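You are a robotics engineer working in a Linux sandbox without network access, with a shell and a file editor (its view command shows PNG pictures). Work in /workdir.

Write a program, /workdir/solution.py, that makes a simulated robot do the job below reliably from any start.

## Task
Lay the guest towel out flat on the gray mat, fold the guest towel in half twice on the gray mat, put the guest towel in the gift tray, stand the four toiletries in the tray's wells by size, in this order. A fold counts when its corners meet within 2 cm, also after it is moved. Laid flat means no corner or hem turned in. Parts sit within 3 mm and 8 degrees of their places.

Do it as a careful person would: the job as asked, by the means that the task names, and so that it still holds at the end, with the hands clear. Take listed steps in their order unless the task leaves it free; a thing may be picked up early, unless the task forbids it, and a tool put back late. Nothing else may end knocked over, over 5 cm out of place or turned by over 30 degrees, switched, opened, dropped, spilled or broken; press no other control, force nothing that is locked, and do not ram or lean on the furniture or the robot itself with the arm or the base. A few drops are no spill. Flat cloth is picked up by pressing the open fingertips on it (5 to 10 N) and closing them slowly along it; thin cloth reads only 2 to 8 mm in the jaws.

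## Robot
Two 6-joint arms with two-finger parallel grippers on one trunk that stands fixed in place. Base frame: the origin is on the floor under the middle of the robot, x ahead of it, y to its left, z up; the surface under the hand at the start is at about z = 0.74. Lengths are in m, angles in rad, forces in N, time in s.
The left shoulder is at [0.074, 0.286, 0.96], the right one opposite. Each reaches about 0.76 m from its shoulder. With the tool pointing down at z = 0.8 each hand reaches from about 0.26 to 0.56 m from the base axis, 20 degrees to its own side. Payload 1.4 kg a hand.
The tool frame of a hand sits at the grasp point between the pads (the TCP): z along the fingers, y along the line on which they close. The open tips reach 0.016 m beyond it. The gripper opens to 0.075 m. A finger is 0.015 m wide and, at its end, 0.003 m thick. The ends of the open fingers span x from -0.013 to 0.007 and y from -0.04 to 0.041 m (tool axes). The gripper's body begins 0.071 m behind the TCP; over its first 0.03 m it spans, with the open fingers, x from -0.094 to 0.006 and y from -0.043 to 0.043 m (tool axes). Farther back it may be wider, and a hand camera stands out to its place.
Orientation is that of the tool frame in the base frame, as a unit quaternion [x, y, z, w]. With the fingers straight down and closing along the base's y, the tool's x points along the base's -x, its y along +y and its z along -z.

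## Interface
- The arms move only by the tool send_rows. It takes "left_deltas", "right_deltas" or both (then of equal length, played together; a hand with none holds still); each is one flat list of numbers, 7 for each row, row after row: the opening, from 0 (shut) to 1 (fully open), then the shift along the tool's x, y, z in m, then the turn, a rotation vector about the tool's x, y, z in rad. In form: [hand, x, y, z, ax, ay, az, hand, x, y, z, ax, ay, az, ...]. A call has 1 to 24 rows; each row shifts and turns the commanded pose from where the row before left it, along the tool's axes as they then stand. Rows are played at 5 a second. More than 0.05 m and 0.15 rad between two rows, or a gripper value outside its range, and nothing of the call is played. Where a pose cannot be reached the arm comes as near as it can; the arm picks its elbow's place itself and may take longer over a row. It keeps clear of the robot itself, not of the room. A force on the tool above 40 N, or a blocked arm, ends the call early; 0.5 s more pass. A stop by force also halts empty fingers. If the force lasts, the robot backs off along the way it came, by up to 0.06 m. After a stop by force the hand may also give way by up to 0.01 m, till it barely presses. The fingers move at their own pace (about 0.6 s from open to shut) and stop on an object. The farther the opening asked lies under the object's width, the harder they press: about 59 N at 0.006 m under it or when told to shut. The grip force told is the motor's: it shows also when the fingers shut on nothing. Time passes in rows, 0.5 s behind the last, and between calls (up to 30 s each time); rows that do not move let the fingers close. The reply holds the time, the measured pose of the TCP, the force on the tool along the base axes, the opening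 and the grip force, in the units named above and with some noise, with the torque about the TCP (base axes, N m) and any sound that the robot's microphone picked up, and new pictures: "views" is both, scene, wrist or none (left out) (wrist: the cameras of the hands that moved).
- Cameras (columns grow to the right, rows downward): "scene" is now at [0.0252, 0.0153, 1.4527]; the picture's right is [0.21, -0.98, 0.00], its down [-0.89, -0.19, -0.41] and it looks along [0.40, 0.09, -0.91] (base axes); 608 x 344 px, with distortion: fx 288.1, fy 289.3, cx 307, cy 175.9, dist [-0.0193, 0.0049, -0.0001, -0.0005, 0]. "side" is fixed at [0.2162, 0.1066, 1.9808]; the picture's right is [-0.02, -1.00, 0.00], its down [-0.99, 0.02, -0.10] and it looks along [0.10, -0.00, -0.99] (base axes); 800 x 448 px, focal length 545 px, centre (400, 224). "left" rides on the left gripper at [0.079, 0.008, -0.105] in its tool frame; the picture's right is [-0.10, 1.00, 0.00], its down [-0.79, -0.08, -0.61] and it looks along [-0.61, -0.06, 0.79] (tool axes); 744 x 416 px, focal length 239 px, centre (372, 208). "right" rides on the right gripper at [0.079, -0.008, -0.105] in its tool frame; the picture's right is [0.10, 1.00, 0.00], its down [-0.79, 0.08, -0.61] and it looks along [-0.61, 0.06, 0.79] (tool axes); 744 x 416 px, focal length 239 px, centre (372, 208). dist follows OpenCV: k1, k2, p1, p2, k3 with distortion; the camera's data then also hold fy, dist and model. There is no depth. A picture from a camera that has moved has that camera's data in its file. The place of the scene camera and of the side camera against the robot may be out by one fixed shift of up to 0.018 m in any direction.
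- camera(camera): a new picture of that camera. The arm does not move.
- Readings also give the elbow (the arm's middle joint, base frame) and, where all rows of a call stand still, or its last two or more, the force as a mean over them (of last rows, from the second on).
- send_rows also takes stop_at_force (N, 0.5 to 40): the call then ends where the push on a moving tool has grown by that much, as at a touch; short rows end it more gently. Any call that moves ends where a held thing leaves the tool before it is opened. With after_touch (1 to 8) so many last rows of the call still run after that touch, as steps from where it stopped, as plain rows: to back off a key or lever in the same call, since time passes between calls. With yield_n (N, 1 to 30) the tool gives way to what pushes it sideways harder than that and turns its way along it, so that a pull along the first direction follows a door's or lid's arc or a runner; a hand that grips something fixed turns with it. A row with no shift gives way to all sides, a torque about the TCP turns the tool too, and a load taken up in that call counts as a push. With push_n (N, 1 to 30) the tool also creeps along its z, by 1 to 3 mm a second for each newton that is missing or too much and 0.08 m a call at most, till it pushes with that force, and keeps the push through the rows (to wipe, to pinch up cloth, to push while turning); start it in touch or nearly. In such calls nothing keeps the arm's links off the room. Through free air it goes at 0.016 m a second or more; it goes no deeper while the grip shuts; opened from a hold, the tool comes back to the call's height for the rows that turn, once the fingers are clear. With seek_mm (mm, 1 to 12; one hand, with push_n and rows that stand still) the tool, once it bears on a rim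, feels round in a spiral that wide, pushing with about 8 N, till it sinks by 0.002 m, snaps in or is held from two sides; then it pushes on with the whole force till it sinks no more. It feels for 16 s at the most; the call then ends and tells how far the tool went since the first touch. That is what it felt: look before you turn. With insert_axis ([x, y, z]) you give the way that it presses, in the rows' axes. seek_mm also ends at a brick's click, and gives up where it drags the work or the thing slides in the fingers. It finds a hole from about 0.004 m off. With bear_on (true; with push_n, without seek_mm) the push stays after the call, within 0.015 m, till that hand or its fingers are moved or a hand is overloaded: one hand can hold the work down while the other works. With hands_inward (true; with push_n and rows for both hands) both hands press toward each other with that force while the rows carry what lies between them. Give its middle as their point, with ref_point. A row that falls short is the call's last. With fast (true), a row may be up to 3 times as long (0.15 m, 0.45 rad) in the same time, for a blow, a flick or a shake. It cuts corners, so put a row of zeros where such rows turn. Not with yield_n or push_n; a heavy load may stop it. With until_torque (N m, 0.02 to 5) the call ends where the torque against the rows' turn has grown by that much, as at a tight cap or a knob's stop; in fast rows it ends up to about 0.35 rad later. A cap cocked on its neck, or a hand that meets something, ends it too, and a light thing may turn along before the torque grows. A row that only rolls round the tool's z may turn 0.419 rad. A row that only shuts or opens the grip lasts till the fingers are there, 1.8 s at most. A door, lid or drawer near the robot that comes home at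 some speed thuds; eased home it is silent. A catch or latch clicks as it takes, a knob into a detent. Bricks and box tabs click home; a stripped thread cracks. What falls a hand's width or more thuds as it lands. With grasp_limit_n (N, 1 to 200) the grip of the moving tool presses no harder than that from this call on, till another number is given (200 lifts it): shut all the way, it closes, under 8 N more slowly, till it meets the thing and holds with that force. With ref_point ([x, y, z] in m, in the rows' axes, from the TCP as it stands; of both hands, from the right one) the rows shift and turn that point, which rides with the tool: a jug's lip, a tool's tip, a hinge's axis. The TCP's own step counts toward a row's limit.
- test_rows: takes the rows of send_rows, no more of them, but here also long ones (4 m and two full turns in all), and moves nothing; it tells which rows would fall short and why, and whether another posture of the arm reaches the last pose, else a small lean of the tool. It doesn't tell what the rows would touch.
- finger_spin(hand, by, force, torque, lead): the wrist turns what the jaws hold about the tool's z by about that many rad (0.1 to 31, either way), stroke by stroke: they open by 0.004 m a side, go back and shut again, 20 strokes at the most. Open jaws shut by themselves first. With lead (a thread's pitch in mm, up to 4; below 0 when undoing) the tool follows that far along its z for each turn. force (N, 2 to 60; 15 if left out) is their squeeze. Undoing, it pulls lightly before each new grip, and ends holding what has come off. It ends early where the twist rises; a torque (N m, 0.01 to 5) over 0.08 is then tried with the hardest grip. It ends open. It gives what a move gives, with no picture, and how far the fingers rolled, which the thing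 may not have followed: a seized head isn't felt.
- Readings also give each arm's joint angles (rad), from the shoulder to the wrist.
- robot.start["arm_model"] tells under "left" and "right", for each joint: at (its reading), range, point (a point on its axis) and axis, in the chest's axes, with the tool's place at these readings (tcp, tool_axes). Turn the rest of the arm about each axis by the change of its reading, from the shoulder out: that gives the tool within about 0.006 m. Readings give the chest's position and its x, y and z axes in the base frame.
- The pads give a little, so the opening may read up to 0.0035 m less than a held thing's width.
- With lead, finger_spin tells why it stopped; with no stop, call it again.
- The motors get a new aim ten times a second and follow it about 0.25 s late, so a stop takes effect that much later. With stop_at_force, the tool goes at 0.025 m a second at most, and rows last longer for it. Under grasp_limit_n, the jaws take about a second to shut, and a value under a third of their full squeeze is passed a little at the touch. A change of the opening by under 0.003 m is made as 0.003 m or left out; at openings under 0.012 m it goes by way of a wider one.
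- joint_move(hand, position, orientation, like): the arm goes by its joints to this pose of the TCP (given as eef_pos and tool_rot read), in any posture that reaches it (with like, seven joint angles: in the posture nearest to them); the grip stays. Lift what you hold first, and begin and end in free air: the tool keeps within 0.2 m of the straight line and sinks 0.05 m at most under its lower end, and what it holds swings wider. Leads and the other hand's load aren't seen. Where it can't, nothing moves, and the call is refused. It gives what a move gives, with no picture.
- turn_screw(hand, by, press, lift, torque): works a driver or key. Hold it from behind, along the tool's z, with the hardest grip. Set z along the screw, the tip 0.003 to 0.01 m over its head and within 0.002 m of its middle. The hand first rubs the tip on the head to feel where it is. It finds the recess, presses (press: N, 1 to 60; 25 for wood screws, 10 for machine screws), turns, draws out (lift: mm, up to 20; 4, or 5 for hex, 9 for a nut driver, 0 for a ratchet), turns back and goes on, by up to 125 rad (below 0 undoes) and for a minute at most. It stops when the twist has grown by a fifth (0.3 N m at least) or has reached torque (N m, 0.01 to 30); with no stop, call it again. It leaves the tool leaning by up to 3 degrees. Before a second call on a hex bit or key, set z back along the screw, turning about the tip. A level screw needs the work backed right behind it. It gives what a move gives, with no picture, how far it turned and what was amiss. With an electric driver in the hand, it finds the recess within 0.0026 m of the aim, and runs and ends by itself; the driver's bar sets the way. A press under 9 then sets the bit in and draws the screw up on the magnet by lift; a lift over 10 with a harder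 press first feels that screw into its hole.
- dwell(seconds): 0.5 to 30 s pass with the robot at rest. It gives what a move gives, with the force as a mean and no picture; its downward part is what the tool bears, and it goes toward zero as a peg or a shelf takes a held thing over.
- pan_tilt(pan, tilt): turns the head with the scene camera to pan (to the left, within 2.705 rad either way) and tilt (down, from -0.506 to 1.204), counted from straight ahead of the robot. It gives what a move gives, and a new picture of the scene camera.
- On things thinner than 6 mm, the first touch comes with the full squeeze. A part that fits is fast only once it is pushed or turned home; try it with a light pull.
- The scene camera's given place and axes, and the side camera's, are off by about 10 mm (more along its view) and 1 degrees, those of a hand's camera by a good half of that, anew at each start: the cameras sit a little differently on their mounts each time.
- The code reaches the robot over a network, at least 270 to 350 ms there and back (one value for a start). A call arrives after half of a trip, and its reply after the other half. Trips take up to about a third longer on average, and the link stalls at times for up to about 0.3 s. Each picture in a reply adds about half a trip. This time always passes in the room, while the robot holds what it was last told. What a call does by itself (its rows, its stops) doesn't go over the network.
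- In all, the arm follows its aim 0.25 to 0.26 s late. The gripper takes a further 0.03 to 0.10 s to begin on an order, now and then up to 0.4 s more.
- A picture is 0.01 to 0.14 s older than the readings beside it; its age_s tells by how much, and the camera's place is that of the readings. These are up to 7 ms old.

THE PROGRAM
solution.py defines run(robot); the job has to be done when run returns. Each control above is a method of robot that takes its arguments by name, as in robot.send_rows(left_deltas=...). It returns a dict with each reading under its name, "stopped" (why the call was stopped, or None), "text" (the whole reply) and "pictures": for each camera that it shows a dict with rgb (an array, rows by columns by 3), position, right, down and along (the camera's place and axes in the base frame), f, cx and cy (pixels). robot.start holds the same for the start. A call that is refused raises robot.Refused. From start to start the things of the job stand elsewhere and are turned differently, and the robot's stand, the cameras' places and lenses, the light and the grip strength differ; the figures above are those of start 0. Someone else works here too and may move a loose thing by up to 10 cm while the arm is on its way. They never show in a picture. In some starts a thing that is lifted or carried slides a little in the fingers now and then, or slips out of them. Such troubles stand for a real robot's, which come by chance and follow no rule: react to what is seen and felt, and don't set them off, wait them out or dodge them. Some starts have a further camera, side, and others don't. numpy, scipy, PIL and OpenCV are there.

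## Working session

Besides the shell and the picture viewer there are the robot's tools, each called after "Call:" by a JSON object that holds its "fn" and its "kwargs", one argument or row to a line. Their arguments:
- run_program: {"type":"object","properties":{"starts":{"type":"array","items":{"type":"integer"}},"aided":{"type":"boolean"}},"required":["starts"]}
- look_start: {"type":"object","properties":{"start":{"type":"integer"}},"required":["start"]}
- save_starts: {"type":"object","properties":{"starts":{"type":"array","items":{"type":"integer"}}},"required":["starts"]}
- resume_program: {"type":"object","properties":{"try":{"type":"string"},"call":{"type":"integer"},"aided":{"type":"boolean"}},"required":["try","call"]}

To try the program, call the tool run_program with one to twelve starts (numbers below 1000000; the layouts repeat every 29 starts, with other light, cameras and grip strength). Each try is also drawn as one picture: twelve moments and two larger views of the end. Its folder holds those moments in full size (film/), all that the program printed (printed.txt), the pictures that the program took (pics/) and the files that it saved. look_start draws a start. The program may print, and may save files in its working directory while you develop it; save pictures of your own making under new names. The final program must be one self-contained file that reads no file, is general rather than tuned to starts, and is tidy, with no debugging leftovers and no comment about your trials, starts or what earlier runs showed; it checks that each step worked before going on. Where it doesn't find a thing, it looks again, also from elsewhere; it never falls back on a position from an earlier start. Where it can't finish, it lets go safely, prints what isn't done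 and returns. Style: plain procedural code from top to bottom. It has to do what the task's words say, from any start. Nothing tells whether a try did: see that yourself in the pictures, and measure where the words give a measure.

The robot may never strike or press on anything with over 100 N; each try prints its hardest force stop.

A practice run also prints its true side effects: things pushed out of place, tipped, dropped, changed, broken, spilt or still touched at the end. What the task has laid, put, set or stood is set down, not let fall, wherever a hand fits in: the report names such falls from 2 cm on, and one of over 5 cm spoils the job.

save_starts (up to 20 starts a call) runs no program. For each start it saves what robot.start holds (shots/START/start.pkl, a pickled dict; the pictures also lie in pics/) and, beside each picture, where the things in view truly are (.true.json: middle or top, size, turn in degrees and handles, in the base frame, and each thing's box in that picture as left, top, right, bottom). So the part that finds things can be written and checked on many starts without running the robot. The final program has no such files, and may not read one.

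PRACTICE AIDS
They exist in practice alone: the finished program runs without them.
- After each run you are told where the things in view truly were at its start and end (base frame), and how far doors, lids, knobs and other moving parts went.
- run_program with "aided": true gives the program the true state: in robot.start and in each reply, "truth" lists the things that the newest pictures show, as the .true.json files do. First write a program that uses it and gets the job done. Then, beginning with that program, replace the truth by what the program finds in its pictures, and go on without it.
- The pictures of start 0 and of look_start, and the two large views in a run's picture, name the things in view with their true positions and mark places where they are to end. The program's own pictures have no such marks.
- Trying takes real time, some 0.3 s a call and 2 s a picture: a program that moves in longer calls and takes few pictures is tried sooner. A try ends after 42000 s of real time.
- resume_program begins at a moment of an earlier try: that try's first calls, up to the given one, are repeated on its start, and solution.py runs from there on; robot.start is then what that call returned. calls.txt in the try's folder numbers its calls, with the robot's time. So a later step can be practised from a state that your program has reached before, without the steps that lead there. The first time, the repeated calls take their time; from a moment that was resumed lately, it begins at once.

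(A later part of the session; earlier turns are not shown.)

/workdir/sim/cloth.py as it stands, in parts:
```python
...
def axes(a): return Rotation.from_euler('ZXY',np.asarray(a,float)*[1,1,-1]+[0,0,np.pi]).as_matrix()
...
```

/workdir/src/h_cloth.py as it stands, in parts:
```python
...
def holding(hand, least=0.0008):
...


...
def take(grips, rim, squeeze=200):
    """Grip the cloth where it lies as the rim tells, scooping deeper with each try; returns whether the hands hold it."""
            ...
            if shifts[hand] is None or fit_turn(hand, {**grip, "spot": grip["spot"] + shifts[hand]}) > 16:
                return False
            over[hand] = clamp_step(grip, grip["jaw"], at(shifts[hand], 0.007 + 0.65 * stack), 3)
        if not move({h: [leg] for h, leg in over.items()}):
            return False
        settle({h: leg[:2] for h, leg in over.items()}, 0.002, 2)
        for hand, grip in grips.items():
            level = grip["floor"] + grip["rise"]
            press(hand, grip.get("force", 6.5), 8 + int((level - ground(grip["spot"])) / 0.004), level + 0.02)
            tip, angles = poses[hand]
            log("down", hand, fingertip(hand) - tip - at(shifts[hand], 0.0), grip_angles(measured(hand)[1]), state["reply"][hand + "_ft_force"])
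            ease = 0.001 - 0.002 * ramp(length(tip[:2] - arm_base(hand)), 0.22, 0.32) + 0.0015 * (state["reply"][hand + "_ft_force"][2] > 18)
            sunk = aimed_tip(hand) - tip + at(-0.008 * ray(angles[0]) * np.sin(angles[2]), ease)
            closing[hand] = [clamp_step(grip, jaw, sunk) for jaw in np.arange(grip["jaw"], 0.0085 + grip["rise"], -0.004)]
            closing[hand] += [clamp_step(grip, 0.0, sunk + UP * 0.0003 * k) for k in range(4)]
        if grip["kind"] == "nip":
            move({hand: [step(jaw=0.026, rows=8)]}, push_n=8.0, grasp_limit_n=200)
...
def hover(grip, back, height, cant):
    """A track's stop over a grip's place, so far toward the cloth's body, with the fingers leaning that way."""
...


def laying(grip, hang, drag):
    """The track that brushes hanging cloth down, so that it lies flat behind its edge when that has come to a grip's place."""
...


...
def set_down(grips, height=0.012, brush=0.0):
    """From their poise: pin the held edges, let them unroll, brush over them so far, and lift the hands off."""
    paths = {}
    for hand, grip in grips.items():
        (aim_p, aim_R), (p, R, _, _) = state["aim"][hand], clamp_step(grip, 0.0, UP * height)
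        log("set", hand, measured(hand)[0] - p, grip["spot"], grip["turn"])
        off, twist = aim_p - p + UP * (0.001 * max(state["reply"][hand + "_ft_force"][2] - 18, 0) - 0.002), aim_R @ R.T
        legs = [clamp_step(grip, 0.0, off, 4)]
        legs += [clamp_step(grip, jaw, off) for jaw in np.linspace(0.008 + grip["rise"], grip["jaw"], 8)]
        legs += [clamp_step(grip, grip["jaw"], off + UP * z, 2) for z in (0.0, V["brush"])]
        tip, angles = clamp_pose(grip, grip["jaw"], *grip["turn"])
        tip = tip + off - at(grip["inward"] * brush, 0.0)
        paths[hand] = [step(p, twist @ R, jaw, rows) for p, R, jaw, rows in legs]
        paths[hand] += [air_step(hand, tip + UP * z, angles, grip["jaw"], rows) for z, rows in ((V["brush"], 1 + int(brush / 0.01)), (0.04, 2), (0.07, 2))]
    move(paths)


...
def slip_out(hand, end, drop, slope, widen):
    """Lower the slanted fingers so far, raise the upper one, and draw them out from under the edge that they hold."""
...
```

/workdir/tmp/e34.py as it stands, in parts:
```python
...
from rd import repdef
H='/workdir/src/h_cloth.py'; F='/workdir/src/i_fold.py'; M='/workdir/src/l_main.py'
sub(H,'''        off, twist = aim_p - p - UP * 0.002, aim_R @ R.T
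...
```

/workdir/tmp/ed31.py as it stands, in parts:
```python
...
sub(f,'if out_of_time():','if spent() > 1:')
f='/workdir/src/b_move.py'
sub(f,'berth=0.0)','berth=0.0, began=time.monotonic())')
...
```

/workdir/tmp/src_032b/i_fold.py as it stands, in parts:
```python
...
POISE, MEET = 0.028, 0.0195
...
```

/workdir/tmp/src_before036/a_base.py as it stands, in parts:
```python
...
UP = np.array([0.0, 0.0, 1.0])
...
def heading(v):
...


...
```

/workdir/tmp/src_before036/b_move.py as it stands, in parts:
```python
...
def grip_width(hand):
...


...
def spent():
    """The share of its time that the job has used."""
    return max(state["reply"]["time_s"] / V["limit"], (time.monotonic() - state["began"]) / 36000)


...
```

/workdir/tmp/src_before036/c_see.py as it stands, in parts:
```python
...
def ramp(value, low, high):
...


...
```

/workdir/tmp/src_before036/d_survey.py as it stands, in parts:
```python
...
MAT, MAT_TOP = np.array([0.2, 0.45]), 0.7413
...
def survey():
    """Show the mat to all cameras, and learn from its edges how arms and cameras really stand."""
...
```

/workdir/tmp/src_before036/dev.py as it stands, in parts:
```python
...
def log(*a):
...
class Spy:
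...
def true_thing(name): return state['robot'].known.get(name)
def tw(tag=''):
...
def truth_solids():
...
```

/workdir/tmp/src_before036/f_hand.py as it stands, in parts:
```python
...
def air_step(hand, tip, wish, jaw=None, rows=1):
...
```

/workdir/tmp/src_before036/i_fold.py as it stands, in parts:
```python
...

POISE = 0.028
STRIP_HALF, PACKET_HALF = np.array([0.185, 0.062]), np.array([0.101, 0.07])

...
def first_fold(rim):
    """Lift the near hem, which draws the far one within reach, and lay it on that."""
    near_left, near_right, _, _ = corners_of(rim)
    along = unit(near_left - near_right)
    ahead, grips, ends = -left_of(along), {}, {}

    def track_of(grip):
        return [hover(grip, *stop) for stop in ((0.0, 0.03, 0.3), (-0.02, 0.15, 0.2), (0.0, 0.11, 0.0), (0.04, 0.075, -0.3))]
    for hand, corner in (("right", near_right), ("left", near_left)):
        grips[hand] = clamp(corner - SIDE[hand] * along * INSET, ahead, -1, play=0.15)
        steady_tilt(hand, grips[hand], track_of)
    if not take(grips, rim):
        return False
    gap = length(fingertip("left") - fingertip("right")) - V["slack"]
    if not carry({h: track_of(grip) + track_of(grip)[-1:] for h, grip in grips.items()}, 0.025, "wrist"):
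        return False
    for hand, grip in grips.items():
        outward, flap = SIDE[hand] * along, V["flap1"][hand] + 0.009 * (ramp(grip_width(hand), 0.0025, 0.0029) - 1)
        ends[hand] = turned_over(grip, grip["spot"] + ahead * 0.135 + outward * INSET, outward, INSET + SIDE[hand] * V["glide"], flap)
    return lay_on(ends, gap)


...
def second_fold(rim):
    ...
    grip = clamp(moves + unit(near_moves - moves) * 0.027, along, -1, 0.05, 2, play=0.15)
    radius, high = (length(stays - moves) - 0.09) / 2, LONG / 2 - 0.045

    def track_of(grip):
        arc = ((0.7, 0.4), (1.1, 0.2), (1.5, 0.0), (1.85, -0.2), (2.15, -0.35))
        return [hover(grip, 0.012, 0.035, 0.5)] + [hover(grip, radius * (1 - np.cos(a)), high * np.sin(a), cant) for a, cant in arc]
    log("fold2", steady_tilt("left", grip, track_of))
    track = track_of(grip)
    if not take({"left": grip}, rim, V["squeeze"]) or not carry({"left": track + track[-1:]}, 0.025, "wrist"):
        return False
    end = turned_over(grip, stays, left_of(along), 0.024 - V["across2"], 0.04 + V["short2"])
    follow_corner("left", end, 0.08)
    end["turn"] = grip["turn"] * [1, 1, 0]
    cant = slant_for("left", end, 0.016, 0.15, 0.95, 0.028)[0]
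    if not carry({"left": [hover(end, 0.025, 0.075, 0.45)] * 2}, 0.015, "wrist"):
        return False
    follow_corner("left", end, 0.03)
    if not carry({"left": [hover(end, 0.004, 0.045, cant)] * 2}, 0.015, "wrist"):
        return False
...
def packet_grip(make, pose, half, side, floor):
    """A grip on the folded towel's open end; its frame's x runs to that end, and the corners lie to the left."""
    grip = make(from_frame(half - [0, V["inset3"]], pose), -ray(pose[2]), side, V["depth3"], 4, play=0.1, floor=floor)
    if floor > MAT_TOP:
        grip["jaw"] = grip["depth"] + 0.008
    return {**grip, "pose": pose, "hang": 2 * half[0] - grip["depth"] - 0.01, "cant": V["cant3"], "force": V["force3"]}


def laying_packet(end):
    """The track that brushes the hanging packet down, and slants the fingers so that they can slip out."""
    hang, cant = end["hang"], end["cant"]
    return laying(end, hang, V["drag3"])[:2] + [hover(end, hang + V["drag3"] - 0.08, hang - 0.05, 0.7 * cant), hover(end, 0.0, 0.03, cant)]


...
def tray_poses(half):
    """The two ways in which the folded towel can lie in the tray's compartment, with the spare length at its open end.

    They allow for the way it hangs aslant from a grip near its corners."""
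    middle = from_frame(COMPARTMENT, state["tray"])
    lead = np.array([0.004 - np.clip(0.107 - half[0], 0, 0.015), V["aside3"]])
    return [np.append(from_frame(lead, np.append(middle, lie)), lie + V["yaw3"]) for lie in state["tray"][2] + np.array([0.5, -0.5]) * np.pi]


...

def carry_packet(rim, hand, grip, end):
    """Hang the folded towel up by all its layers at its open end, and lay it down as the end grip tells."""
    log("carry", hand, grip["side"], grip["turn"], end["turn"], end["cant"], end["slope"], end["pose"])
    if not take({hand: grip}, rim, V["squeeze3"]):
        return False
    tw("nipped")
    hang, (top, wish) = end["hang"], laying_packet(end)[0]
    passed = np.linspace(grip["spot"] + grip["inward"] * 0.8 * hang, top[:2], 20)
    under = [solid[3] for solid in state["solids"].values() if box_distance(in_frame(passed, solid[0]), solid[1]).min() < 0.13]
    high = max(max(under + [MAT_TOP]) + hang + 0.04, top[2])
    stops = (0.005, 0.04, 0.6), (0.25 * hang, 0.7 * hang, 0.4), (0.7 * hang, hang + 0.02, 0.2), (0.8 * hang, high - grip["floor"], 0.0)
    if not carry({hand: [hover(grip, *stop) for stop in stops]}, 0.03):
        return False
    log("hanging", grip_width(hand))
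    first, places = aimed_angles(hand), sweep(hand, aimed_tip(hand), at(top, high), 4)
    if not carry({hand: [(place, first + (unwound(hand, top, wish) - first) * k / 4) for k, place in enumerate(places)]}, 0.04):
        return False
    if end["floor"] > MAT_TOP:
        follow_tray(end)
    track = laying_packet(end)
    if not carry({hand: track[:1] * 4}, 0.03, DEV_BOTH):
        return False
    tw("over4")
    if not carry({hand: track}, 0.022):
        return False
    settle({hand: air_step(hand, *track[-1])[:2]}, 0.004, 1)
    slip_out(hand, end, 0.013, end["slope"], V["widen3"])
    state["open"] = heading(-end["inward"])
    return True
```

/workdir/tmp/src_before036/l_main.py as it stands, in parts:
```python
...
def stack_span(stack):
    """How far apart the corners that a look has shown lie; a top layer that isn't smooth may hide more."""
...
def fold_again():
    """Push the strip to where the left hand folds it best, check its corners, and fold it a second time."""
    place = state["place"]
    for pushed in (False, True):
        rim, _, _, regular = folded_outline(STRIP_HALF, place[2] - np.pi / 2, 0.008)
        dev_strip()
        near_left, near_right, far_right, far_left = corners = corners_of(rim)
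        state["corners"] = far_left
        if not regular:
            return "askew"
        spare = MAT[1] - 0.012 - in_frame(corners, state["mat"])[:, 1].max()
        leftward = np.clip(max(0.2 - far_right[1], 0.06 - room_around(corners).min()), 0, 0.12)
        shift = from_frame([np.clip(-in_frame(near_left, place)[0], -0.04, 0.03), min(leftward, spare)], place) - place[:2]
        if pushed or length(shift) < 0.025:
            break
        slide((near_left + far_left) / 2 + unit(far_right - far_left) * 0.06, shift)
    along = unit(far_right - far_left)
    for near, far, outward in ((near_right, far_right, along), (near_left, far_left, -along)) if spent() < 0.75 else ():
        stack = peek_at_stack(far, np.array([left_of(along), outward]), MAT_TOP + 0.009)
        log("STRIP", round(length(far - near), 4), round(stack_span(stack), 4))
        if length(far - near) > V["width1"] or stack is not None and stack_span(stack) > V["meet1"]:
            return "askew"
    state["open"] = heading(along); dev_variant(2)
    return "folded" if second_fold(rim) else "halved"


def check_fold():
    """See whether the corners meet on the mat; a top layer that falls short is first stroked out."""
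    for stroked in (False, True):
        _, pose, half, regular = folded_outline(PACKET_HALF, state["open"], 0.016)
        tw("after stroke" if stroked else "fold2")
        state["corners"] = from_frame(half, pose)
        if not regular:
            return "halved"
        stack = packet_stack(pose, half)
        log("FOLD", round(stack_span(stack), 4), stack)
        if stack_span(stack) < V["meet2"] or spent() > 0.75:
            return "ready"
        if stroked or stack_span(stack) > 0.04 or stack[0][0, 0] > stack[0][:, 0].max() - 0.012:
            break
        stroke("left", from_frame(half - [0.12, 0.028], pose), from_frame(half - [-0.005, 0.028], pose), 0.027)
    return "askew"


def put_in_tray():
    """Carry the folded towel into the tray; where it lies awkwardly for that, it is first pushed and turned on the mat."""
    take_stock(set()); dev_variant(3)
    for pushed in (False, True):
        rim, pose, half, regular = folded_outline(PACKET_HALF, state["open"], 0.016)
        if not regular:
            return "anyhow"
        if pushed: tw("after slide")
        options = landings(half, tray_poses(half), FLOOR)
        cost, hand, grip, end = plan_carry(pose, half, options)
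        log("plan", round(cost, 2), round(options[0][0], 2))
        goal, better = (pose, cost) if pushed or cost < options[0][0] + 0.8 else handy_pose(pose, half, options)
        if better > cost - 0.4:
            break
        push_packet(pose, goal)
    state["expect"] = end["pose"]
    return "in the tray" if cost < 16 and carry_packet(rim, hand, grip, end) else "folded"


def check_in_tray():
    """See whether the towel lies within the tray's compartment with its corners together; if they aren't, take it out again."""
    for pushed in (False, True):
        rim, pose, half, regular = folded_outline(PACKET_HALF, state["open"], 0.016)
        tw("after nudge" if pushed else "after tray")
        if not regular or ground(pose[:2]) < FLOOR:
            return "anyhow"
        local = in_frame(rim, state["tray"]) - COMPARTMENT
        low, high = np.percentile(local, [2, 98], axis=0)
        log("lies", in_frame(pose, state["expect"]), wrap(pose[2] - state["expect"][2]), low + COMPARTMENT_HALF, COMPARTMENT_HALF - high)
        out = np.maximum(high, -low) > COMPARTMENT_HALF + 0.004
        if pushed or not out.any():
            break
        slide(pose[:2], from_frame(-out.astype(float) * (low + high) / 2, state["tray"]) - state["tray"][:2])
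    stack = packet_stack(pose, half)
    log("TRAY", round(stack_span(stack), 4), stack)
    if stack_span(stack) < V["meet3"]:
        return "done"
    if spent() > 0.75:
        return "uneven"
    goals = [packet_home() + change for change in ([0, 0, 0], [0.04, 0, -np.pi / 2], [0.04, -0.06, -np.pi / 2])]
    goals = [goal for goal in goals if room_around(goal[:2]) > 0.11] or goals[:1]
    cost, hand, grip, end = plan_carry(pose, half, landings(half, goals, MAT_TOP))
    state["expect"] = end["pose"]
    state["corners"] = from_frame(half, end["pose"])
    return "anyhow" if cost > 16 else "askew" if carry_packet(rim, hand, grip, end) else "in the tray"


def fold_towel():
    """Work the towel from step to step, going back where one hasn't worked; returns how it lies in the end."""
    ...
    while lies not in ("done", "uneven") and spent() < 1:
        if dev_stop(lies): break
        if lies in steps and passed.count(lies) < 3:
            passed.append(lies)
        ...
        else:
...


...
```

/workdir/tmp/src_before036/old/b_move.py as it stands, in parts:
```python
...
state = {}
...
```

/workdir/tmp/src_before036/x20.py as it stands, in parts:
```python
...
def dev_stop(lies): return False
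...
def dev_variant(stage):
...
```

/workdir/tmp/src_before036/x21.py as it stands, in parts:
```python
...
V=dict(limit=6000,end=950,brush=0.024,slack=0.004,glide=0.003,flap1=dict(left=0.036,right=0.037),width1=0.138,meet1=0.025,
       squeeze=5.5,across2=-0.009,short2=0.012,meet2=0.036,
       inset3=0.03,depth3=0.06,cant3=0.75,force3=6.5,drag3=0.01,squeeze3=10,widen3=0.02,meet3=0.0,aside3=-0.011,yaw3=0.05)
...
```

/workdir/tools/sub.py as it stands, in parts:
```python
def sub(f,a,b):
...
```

View /workdir/tmp/lk1.png

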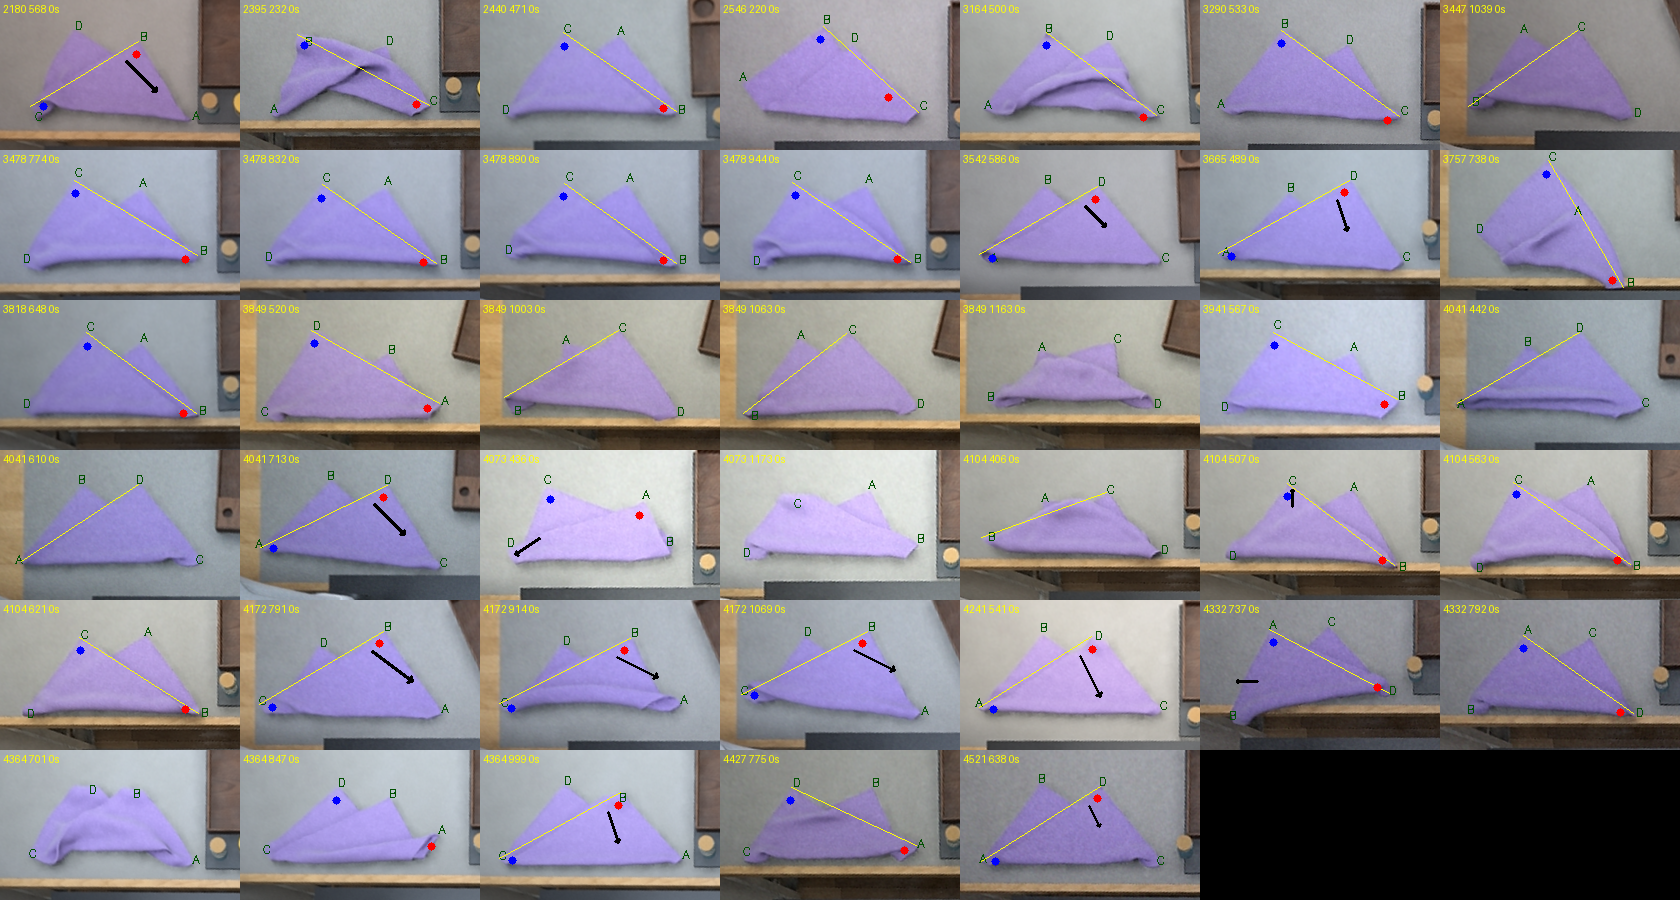

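View /workdir/tmp/lk2.png

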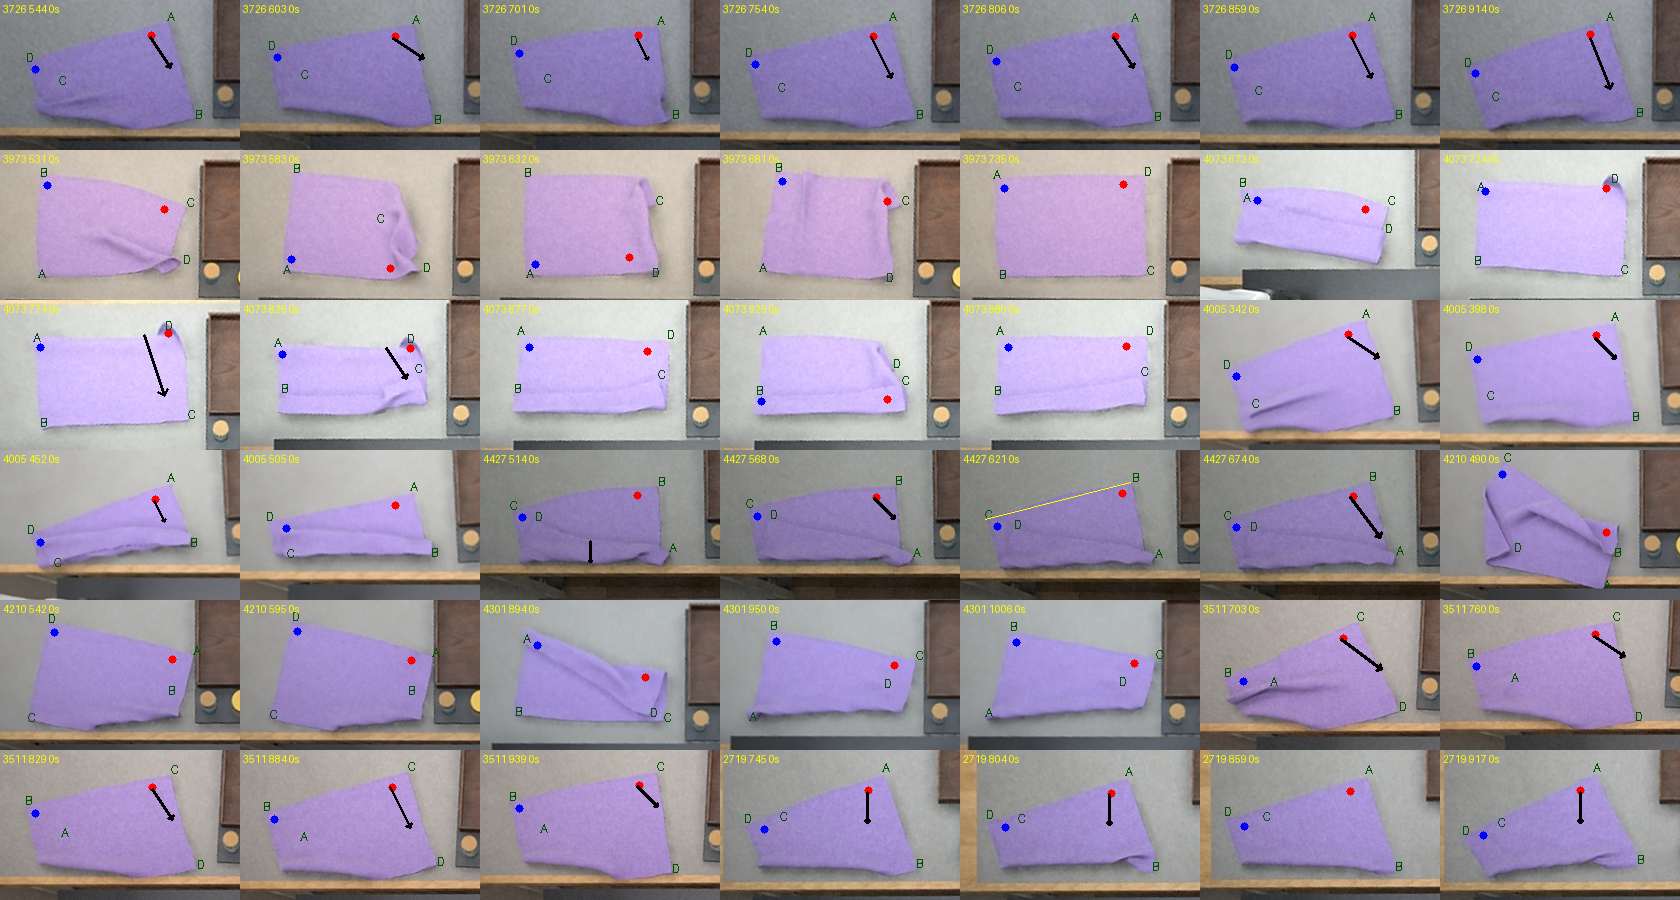

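```bash
cd /workdir; python tools/cr.py 035 depth3 inset3 | cut -c1-220; grep -hE '\] (hanging|slip|closed|carry)' runs/035*/log.txt | awk '/carry/{printf "\n%s %s %s: ",$1,$3,$4; c=1} c&&/closed/{printf "closed %s ",$(NF-3)} /hanging/{printf "hang %s ",$3} c&&/slip/{printf "slip %s",$NF; c=0}'
```

```text
4178 l+1 0.06 0.03 dz+0.2 cant0.19 scoop-0.1 F12 | dz+1.4 w18.2 F1 | h3.3 c0.76 sl0.75 w15.1 | al +0.3 +0.3 +0.6 ac +1.1 +1.0 +1.8 span 1.9
4178 l+1 0.06 0.04 dz-0.2 cant0.19 scoop-0.5 F11 | dz-0.5 w21.4 F12 | h3.5 c0.72 sl0.45 w15.0 | al +1.0 +1.3 +3.4 ac -0.0 +0.1 +0.6 span 2.2
4210 l+1 0.06 0.04 dz+1.2 cant0.19 scoop+0.9 F10 | dz+0.7 w19.8 F9 | h3.4 c0.76 sl0.75 w13.5 | al +1.3 +0.9 +1.4 ac -0.5 +0.2 +0.8 span 2.2
4210 l+1 0.05 0.03 dz+1.1 cant0.21 scoop+1.1 F10 | dz+2.7 w21.0 F6 | h3.4 c0.67 sl0.75 w15.0 | al +0.9 +0.4 +0.1 ac +0.2 +0.1 +0.7 span 1.5
4301 l+1 0.06 0.04 dz-0.5 cant0.19 scoop-0.8 F14 | dz+0.8 w20.1 F1 | h3.2 c0.71 sl1.1 w15.4 | al +1.1 +0.6 +1.2 ac +0.1 +0.3 +0.5 span 1.4
4301 l+1 0.05 0.03 dz-0.3 cant0.21 scoop-0.3 F12 | dz-0.9 w16.1 F6 | h2.9 c0.56 sl1.1 w10.6 | al +1.4 +1.1 +1.7 ac +0.0 +0.1 +1.1 span 2.9
4332 l+1 0.05 0.03 dz+0.5 cant0.21 scoop+0.5 F12 | dz+0.1 w13.5 F1 | h3.2 c0.66 sl1.1 w9.7 | al +2.9 +3.2 +3.2 ac -0.4 +0.0 +0.2 span 2.1
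4396 l+1 0.06 0.04 dz+1.4 cant0.20 scoop+0.9 F10 | dz+1.7 w20.0 F3 | h3.4 c0.70 sl1.1 w14.4 | al +0.4 +0.4 +1.1 ac -0.1 +0.0 +1.2 span 1.6
4427 l+1 0.05 0.03 dz+1.2 cant0.21 scoop+1.2 F10 | dz+0.4 w19.9 F7 | h3.2 c0.65 sl0.75 w14.0 | al +0.9 +0.5 +0.8 ac +0.6 +0.6 +1.2 span 1.2
4459 l+1 0.06 0.03 dz+0.7 cant0.19 scoop+0.3 F10 | dz-0.9 w20.0 F12 | h3.0 c0.75 sl0.45 w15.9 | al +0.8 +0.3 +0.8 ac +0.3 +0.3 +1.2 span 1.7
4489 l+1 0.06 0.04 dz-1.5 cant0.19 scoop-1.8 F10 | dz-0.5 w19.4 F2 | h3.3 c0.70 sl1.1 w13.3 | al +0.5 +0.3 +1.1 ac +0.6 +0.7 +1.4 span 1.9
4489 l+1 0.05 0.03 dz-1.1 cant0.22 scoop-1.3 F12 | dz-0.0 w13.6 F3 | h3.3 c0.56 sl0.45 w9.6 | al +1.6 +1.6 +2.5 ac -0.1 -0.1 +0.8 span 2.5
4521 l+1 0.05 0.03 dz-1.1 cant0.21 scoop-1.1 F11 | dz-2.1 w15.9 F5 | h3.2 c0.66 sl0.75 w11.9 | al +1.9 +1.7 +1.8 ac +1.1 +0.7 +1.8 span 2.4

[269] left 1: closed 0.0182 hang 0.0153 slip 0.0151
[337] left 1: closed 0.016 hang 0.0153 slip 0.0128
[711] left 1: closed 0.0214 hang 0.0168 slip 0.015
[777] left 1: closed 0.0189 hang 0.0156 slip 0.0138
[293] left 1: closed 0.0198 hang 0.0138 slip 0.0135
[357] left 1: closed 0.0135 hang 0.0102 slip 0.0102
[763] left 1: closed 0.021 hang 0.0177 slip 0.015
[813] left -1: closed 0.0135 hang 0.0096 slip 0.0096
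[927] left 1: closed 0.0202 hang 0.0139 slip 0.0134
[279] left 1: closed 0.0201 hang 0.0175 slip 0.0154
[327] left 1: closed 0.0149 hang 0.0108 slip 0.0097
[701] left 1: closed 0.0161 hang 0.0124 slip 0.0106
[751] left 1: closed 0.0115 hang 0.0076 slip 0.0075
[297] left 1: closed 0.0135 hang 0.0106 slip 0.0097
[363] right -1: closed 0.0155 hang 0.0152 slip 0.0153
[284] left 1: closed 0.02 hang 0.0166 slip 0.0144
[350] left 1: closed 0.0187 hang 0.0152 slip 0.014
[303] left 1: closed 0.0199 hang 0.0164 slip 0.014
[368] left 1: closed 0.0185 hang 0.0157 slip 0.0136
[949] left 1: closed 0.0196 hang 0.0161 slip 0.0136
[526] left 1: closed 0.02 hang 0.0175 slip 0.0159
[576] right -1: closed 0.02 hang 0.0168 slip 0.0149
[951] left 1: closed 0.0198 hang 0.0167 slip 0.0138
[278] left 1: closed 0.0194 hang 0.0162 slip 0.0133
[340] left 1: closed 0.0174 hang 0.0168 slip 0.0165
[703] left 1: closed 0.0136 hang 0.0101 slip 0.0096
[769] left 1: closed 0.0197 hang 0.0174 slip 0.009
[277] left 1: closed 0.0159 hang 0.0119 slip 0.0119
[341] right -1: closed 0.0167 hang 0.0143 slip 0.0138
```

```bash
cd /workdir; python - <<'E'
import sys; sys.path.insert(0,'tools')
from sub import sub
from rd import repdef
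H='src/h_cloth.py'; F='src/i_fold.py'; M='src/l_main.py'; B='src/b_move.py'
sub(B,'V["limit"]','6000')
sub(H,'for z in (0.0, V["brush"])]','for z in (0.0, 0.024)]')
sub(H,'''        paths[hand] += [air_step(hand, tip + UP * z, angles, grip["jaw"], rows) for z, rows in ((V["brush"], 1 + int(brush / 0.01)), (0.04, 2), (0.07, 2))]''',
'''        paths[hand] += [air_step(hand, tip + UP * z, angles, grip["jaw"], rows)
                        for z, rows in ((0.024, 1 + int(brush / 0.01)), (0.04, 2), (0.07, 2))]''')
sub(H,'grip.get("force", 6.5)','6.5')
sub(F,'V["slack"]','0.007'); sub(F,'V["flap1"][hand] + 0.009 * (ramp(grip_width(hand), 0.0025, 0.0029) - 1)','0.029 + 0.009 * ramp(grip_width(hand), 0.0025, 0.0029)')
sub(F,'V["glide"]','0.004'); sub(F,'V["squeeze"]','5.5'); sub(F,'0.024 - V["across2"], 0.04 + V["short2"]','0.036, 0.049')
sub(F,'V["inset3"]','0.035'); sub(F,'V["depth3"]','0.06'); sub(F,'"cant": V["cant3"], "force": V["force3"]}','"cant": 0.75}')
sub(F,'laying(end, hang, V["drag3"])[:2] + [hover(end, hang + V["drag3"] - 0.08,','laying(end, hang, 0.01)[:2] + [hover(end, hang - 0.07,')
sub(F,'V["aside3"]','-0.011'); sub(F,'V["yaw3"]','0.05'); sub(F,'V["widen3"]','0.02')
sub(F,'POISE = 0.028\n','POISE, MEET, FOUR_LAYERS = 0.028, 0.0185, 0.0125\n')
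sub(F,'''def carry_packet(rim, hand, grip, end):
    """Hang the folded towel up by all its layers at its open end, and lay it down as the end grip tells."""
    log("carry", hand, grip["side"], grip["turn"], end["turn"], end["cant"], end["slope"], end["pose"])
    if not take({hand: grip}, rim, V["squeeze3"]):
        return False
    tw("nipped")
''','''def carry_packet(hand, grip, end):
    """Hang the folded towel up by its gripped end, and lay it down as the end grip tells; returns whether it got there.

    It isn't taken to the tray when a layer has left the jaws."""
    tw("nipped")
''')
sub(F,'''    log("hanging", grip_width(hand))
''','''    log("hanging", grip_width(hand))
    if end["floor"] > MAT_TOP and not holding(hand, FOUR_LAYERS):
        return False
''')
sub(F,'''    slip_out(hand, end, 0.013, end["slope"], 0.02)
    state["open"] = heading(-end["inward"])
''','''    state["whole"], state["open"] = holding(hand, FOUR_LAYERS), heading(-end["inward"])
    slip_out(hand, end, 0.013, end["slope"], 0.02)
''')
sub(M,'V["width1"]','0.134'); sub(M,'V["meet1"]','MEET'); sub(M,'V["meet2"]','MEET + 0.0005')
sub(M,'''    return "in the tray" if cost < 16 and carry_packet(rim, hand, grip, end) else "folded"
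''','''    log("carry", hand, grip["side"], grip["turn"], end["turn"], end["cant"], end["slope"], end["pose"])
    if cost > 16 or not take({hand: grip}, rim, 10):
        return "folded"
    return "in the tray" if carry_packet(hand, grip, end) else "anyhow"
''')
sub(M,'if stack_span(stack) < V["meet3"]:','if stack_span(stack) < MEET and state["whole"]:')
sub(M,'''    return "anyhow" if cost > 16 else "askew" if carry_packet(rim, hand, grip, end) else "in the tray"
''','''    state["whole"] = False
    log("carry", hand, grip["side"], grip["turn"], end["turn"], end["cant"], end["slope"], end["pose"])
    if cost < 16 and not take({hand: grip}, rim, 10):
        return "in the tray"
    return "askew" if cost < 16 and carry_packet(hand, grip, end) else "anyhow"
''')
for k in (1,2,3): sub(M,'; dev_variant(%d)'%k,'')
sub(M,'        if dev_stop(lies): break\n','')
E
cat > src/x22.py <<'E'

DEV_VIEWS,DEV_SCENE,DEV_BOTH=None,None,None
END=1900
def now(): return state['reply']['time_s']
def fake(): return 'fake' in os.getcwd()
def spent(): return 1.01*(now()>END)
def dev_strip(): tw('fold1')
def dev_stack(found,corner,axes,cost): tw('peek'); log('stack',None if found is None else (np.round(corner+found[0]@axes,4).tolist(),round(float(found[1]),2)),axes.tolist(),round(cost,2))
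real_look_around,job=look_around,run
def look_around():
    if fake(): survey(); truth_solids(); return True
    ok=real_look_around(); log('survey',ok,state.get('mat'),state.get('tray'),true_thing('gift tray'),state['solids'].get('board')); state['late']=END+150
    return ok
if 'fake' in os.getcwd():
    def take_stock(s): return s
def run(robot):
    try: job(Spy(robot))
    except Exception:
        import traceback; log('ERROR',traceback.format_exc()); print(traceback.format_exc()[-300:])
E
tools/build.sh a_base b_move c_see d_survey e_tray f_hand g_towel h_cloth i_fold j_things k_wells l_main dev x22; python tools/undef.py; PAT='STATE|ERROR|plan|call' timeout 500 python tools/fake.py 3161 3165 | cut -c1-200 | head -50
```

```text
2751 solution.py
undefined {'trouble'} unused {'next_job', 'rec', '__init__', 'startno', 'restore', '__getattr__', 'note'}
Not done: the towel isn't folded and in the tray, and the toiletries aren't in their wells
3161 ok sim 1921 calls 655 real 33
[122] STATE halved
[181] STATE folded
[188] STATE ready
[192] plan 0.62 0.57
[210] STATE anyhow
[1560] STATE anyhow
[1921] STATE anyhow
Not done: the towel isn't folded and in the tray, and the toiletries aren't in their wells
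3165 ok sim 1928 calls 654 real 30
[122] STATE halved
[180] STATE folded
[186] STATE ready
[189] plan 12.09 0.18
[207] plan 1.04 0.21
[225] STATE anyhow
[1594] STATE anyhow
[1928] STATE anyhow
```

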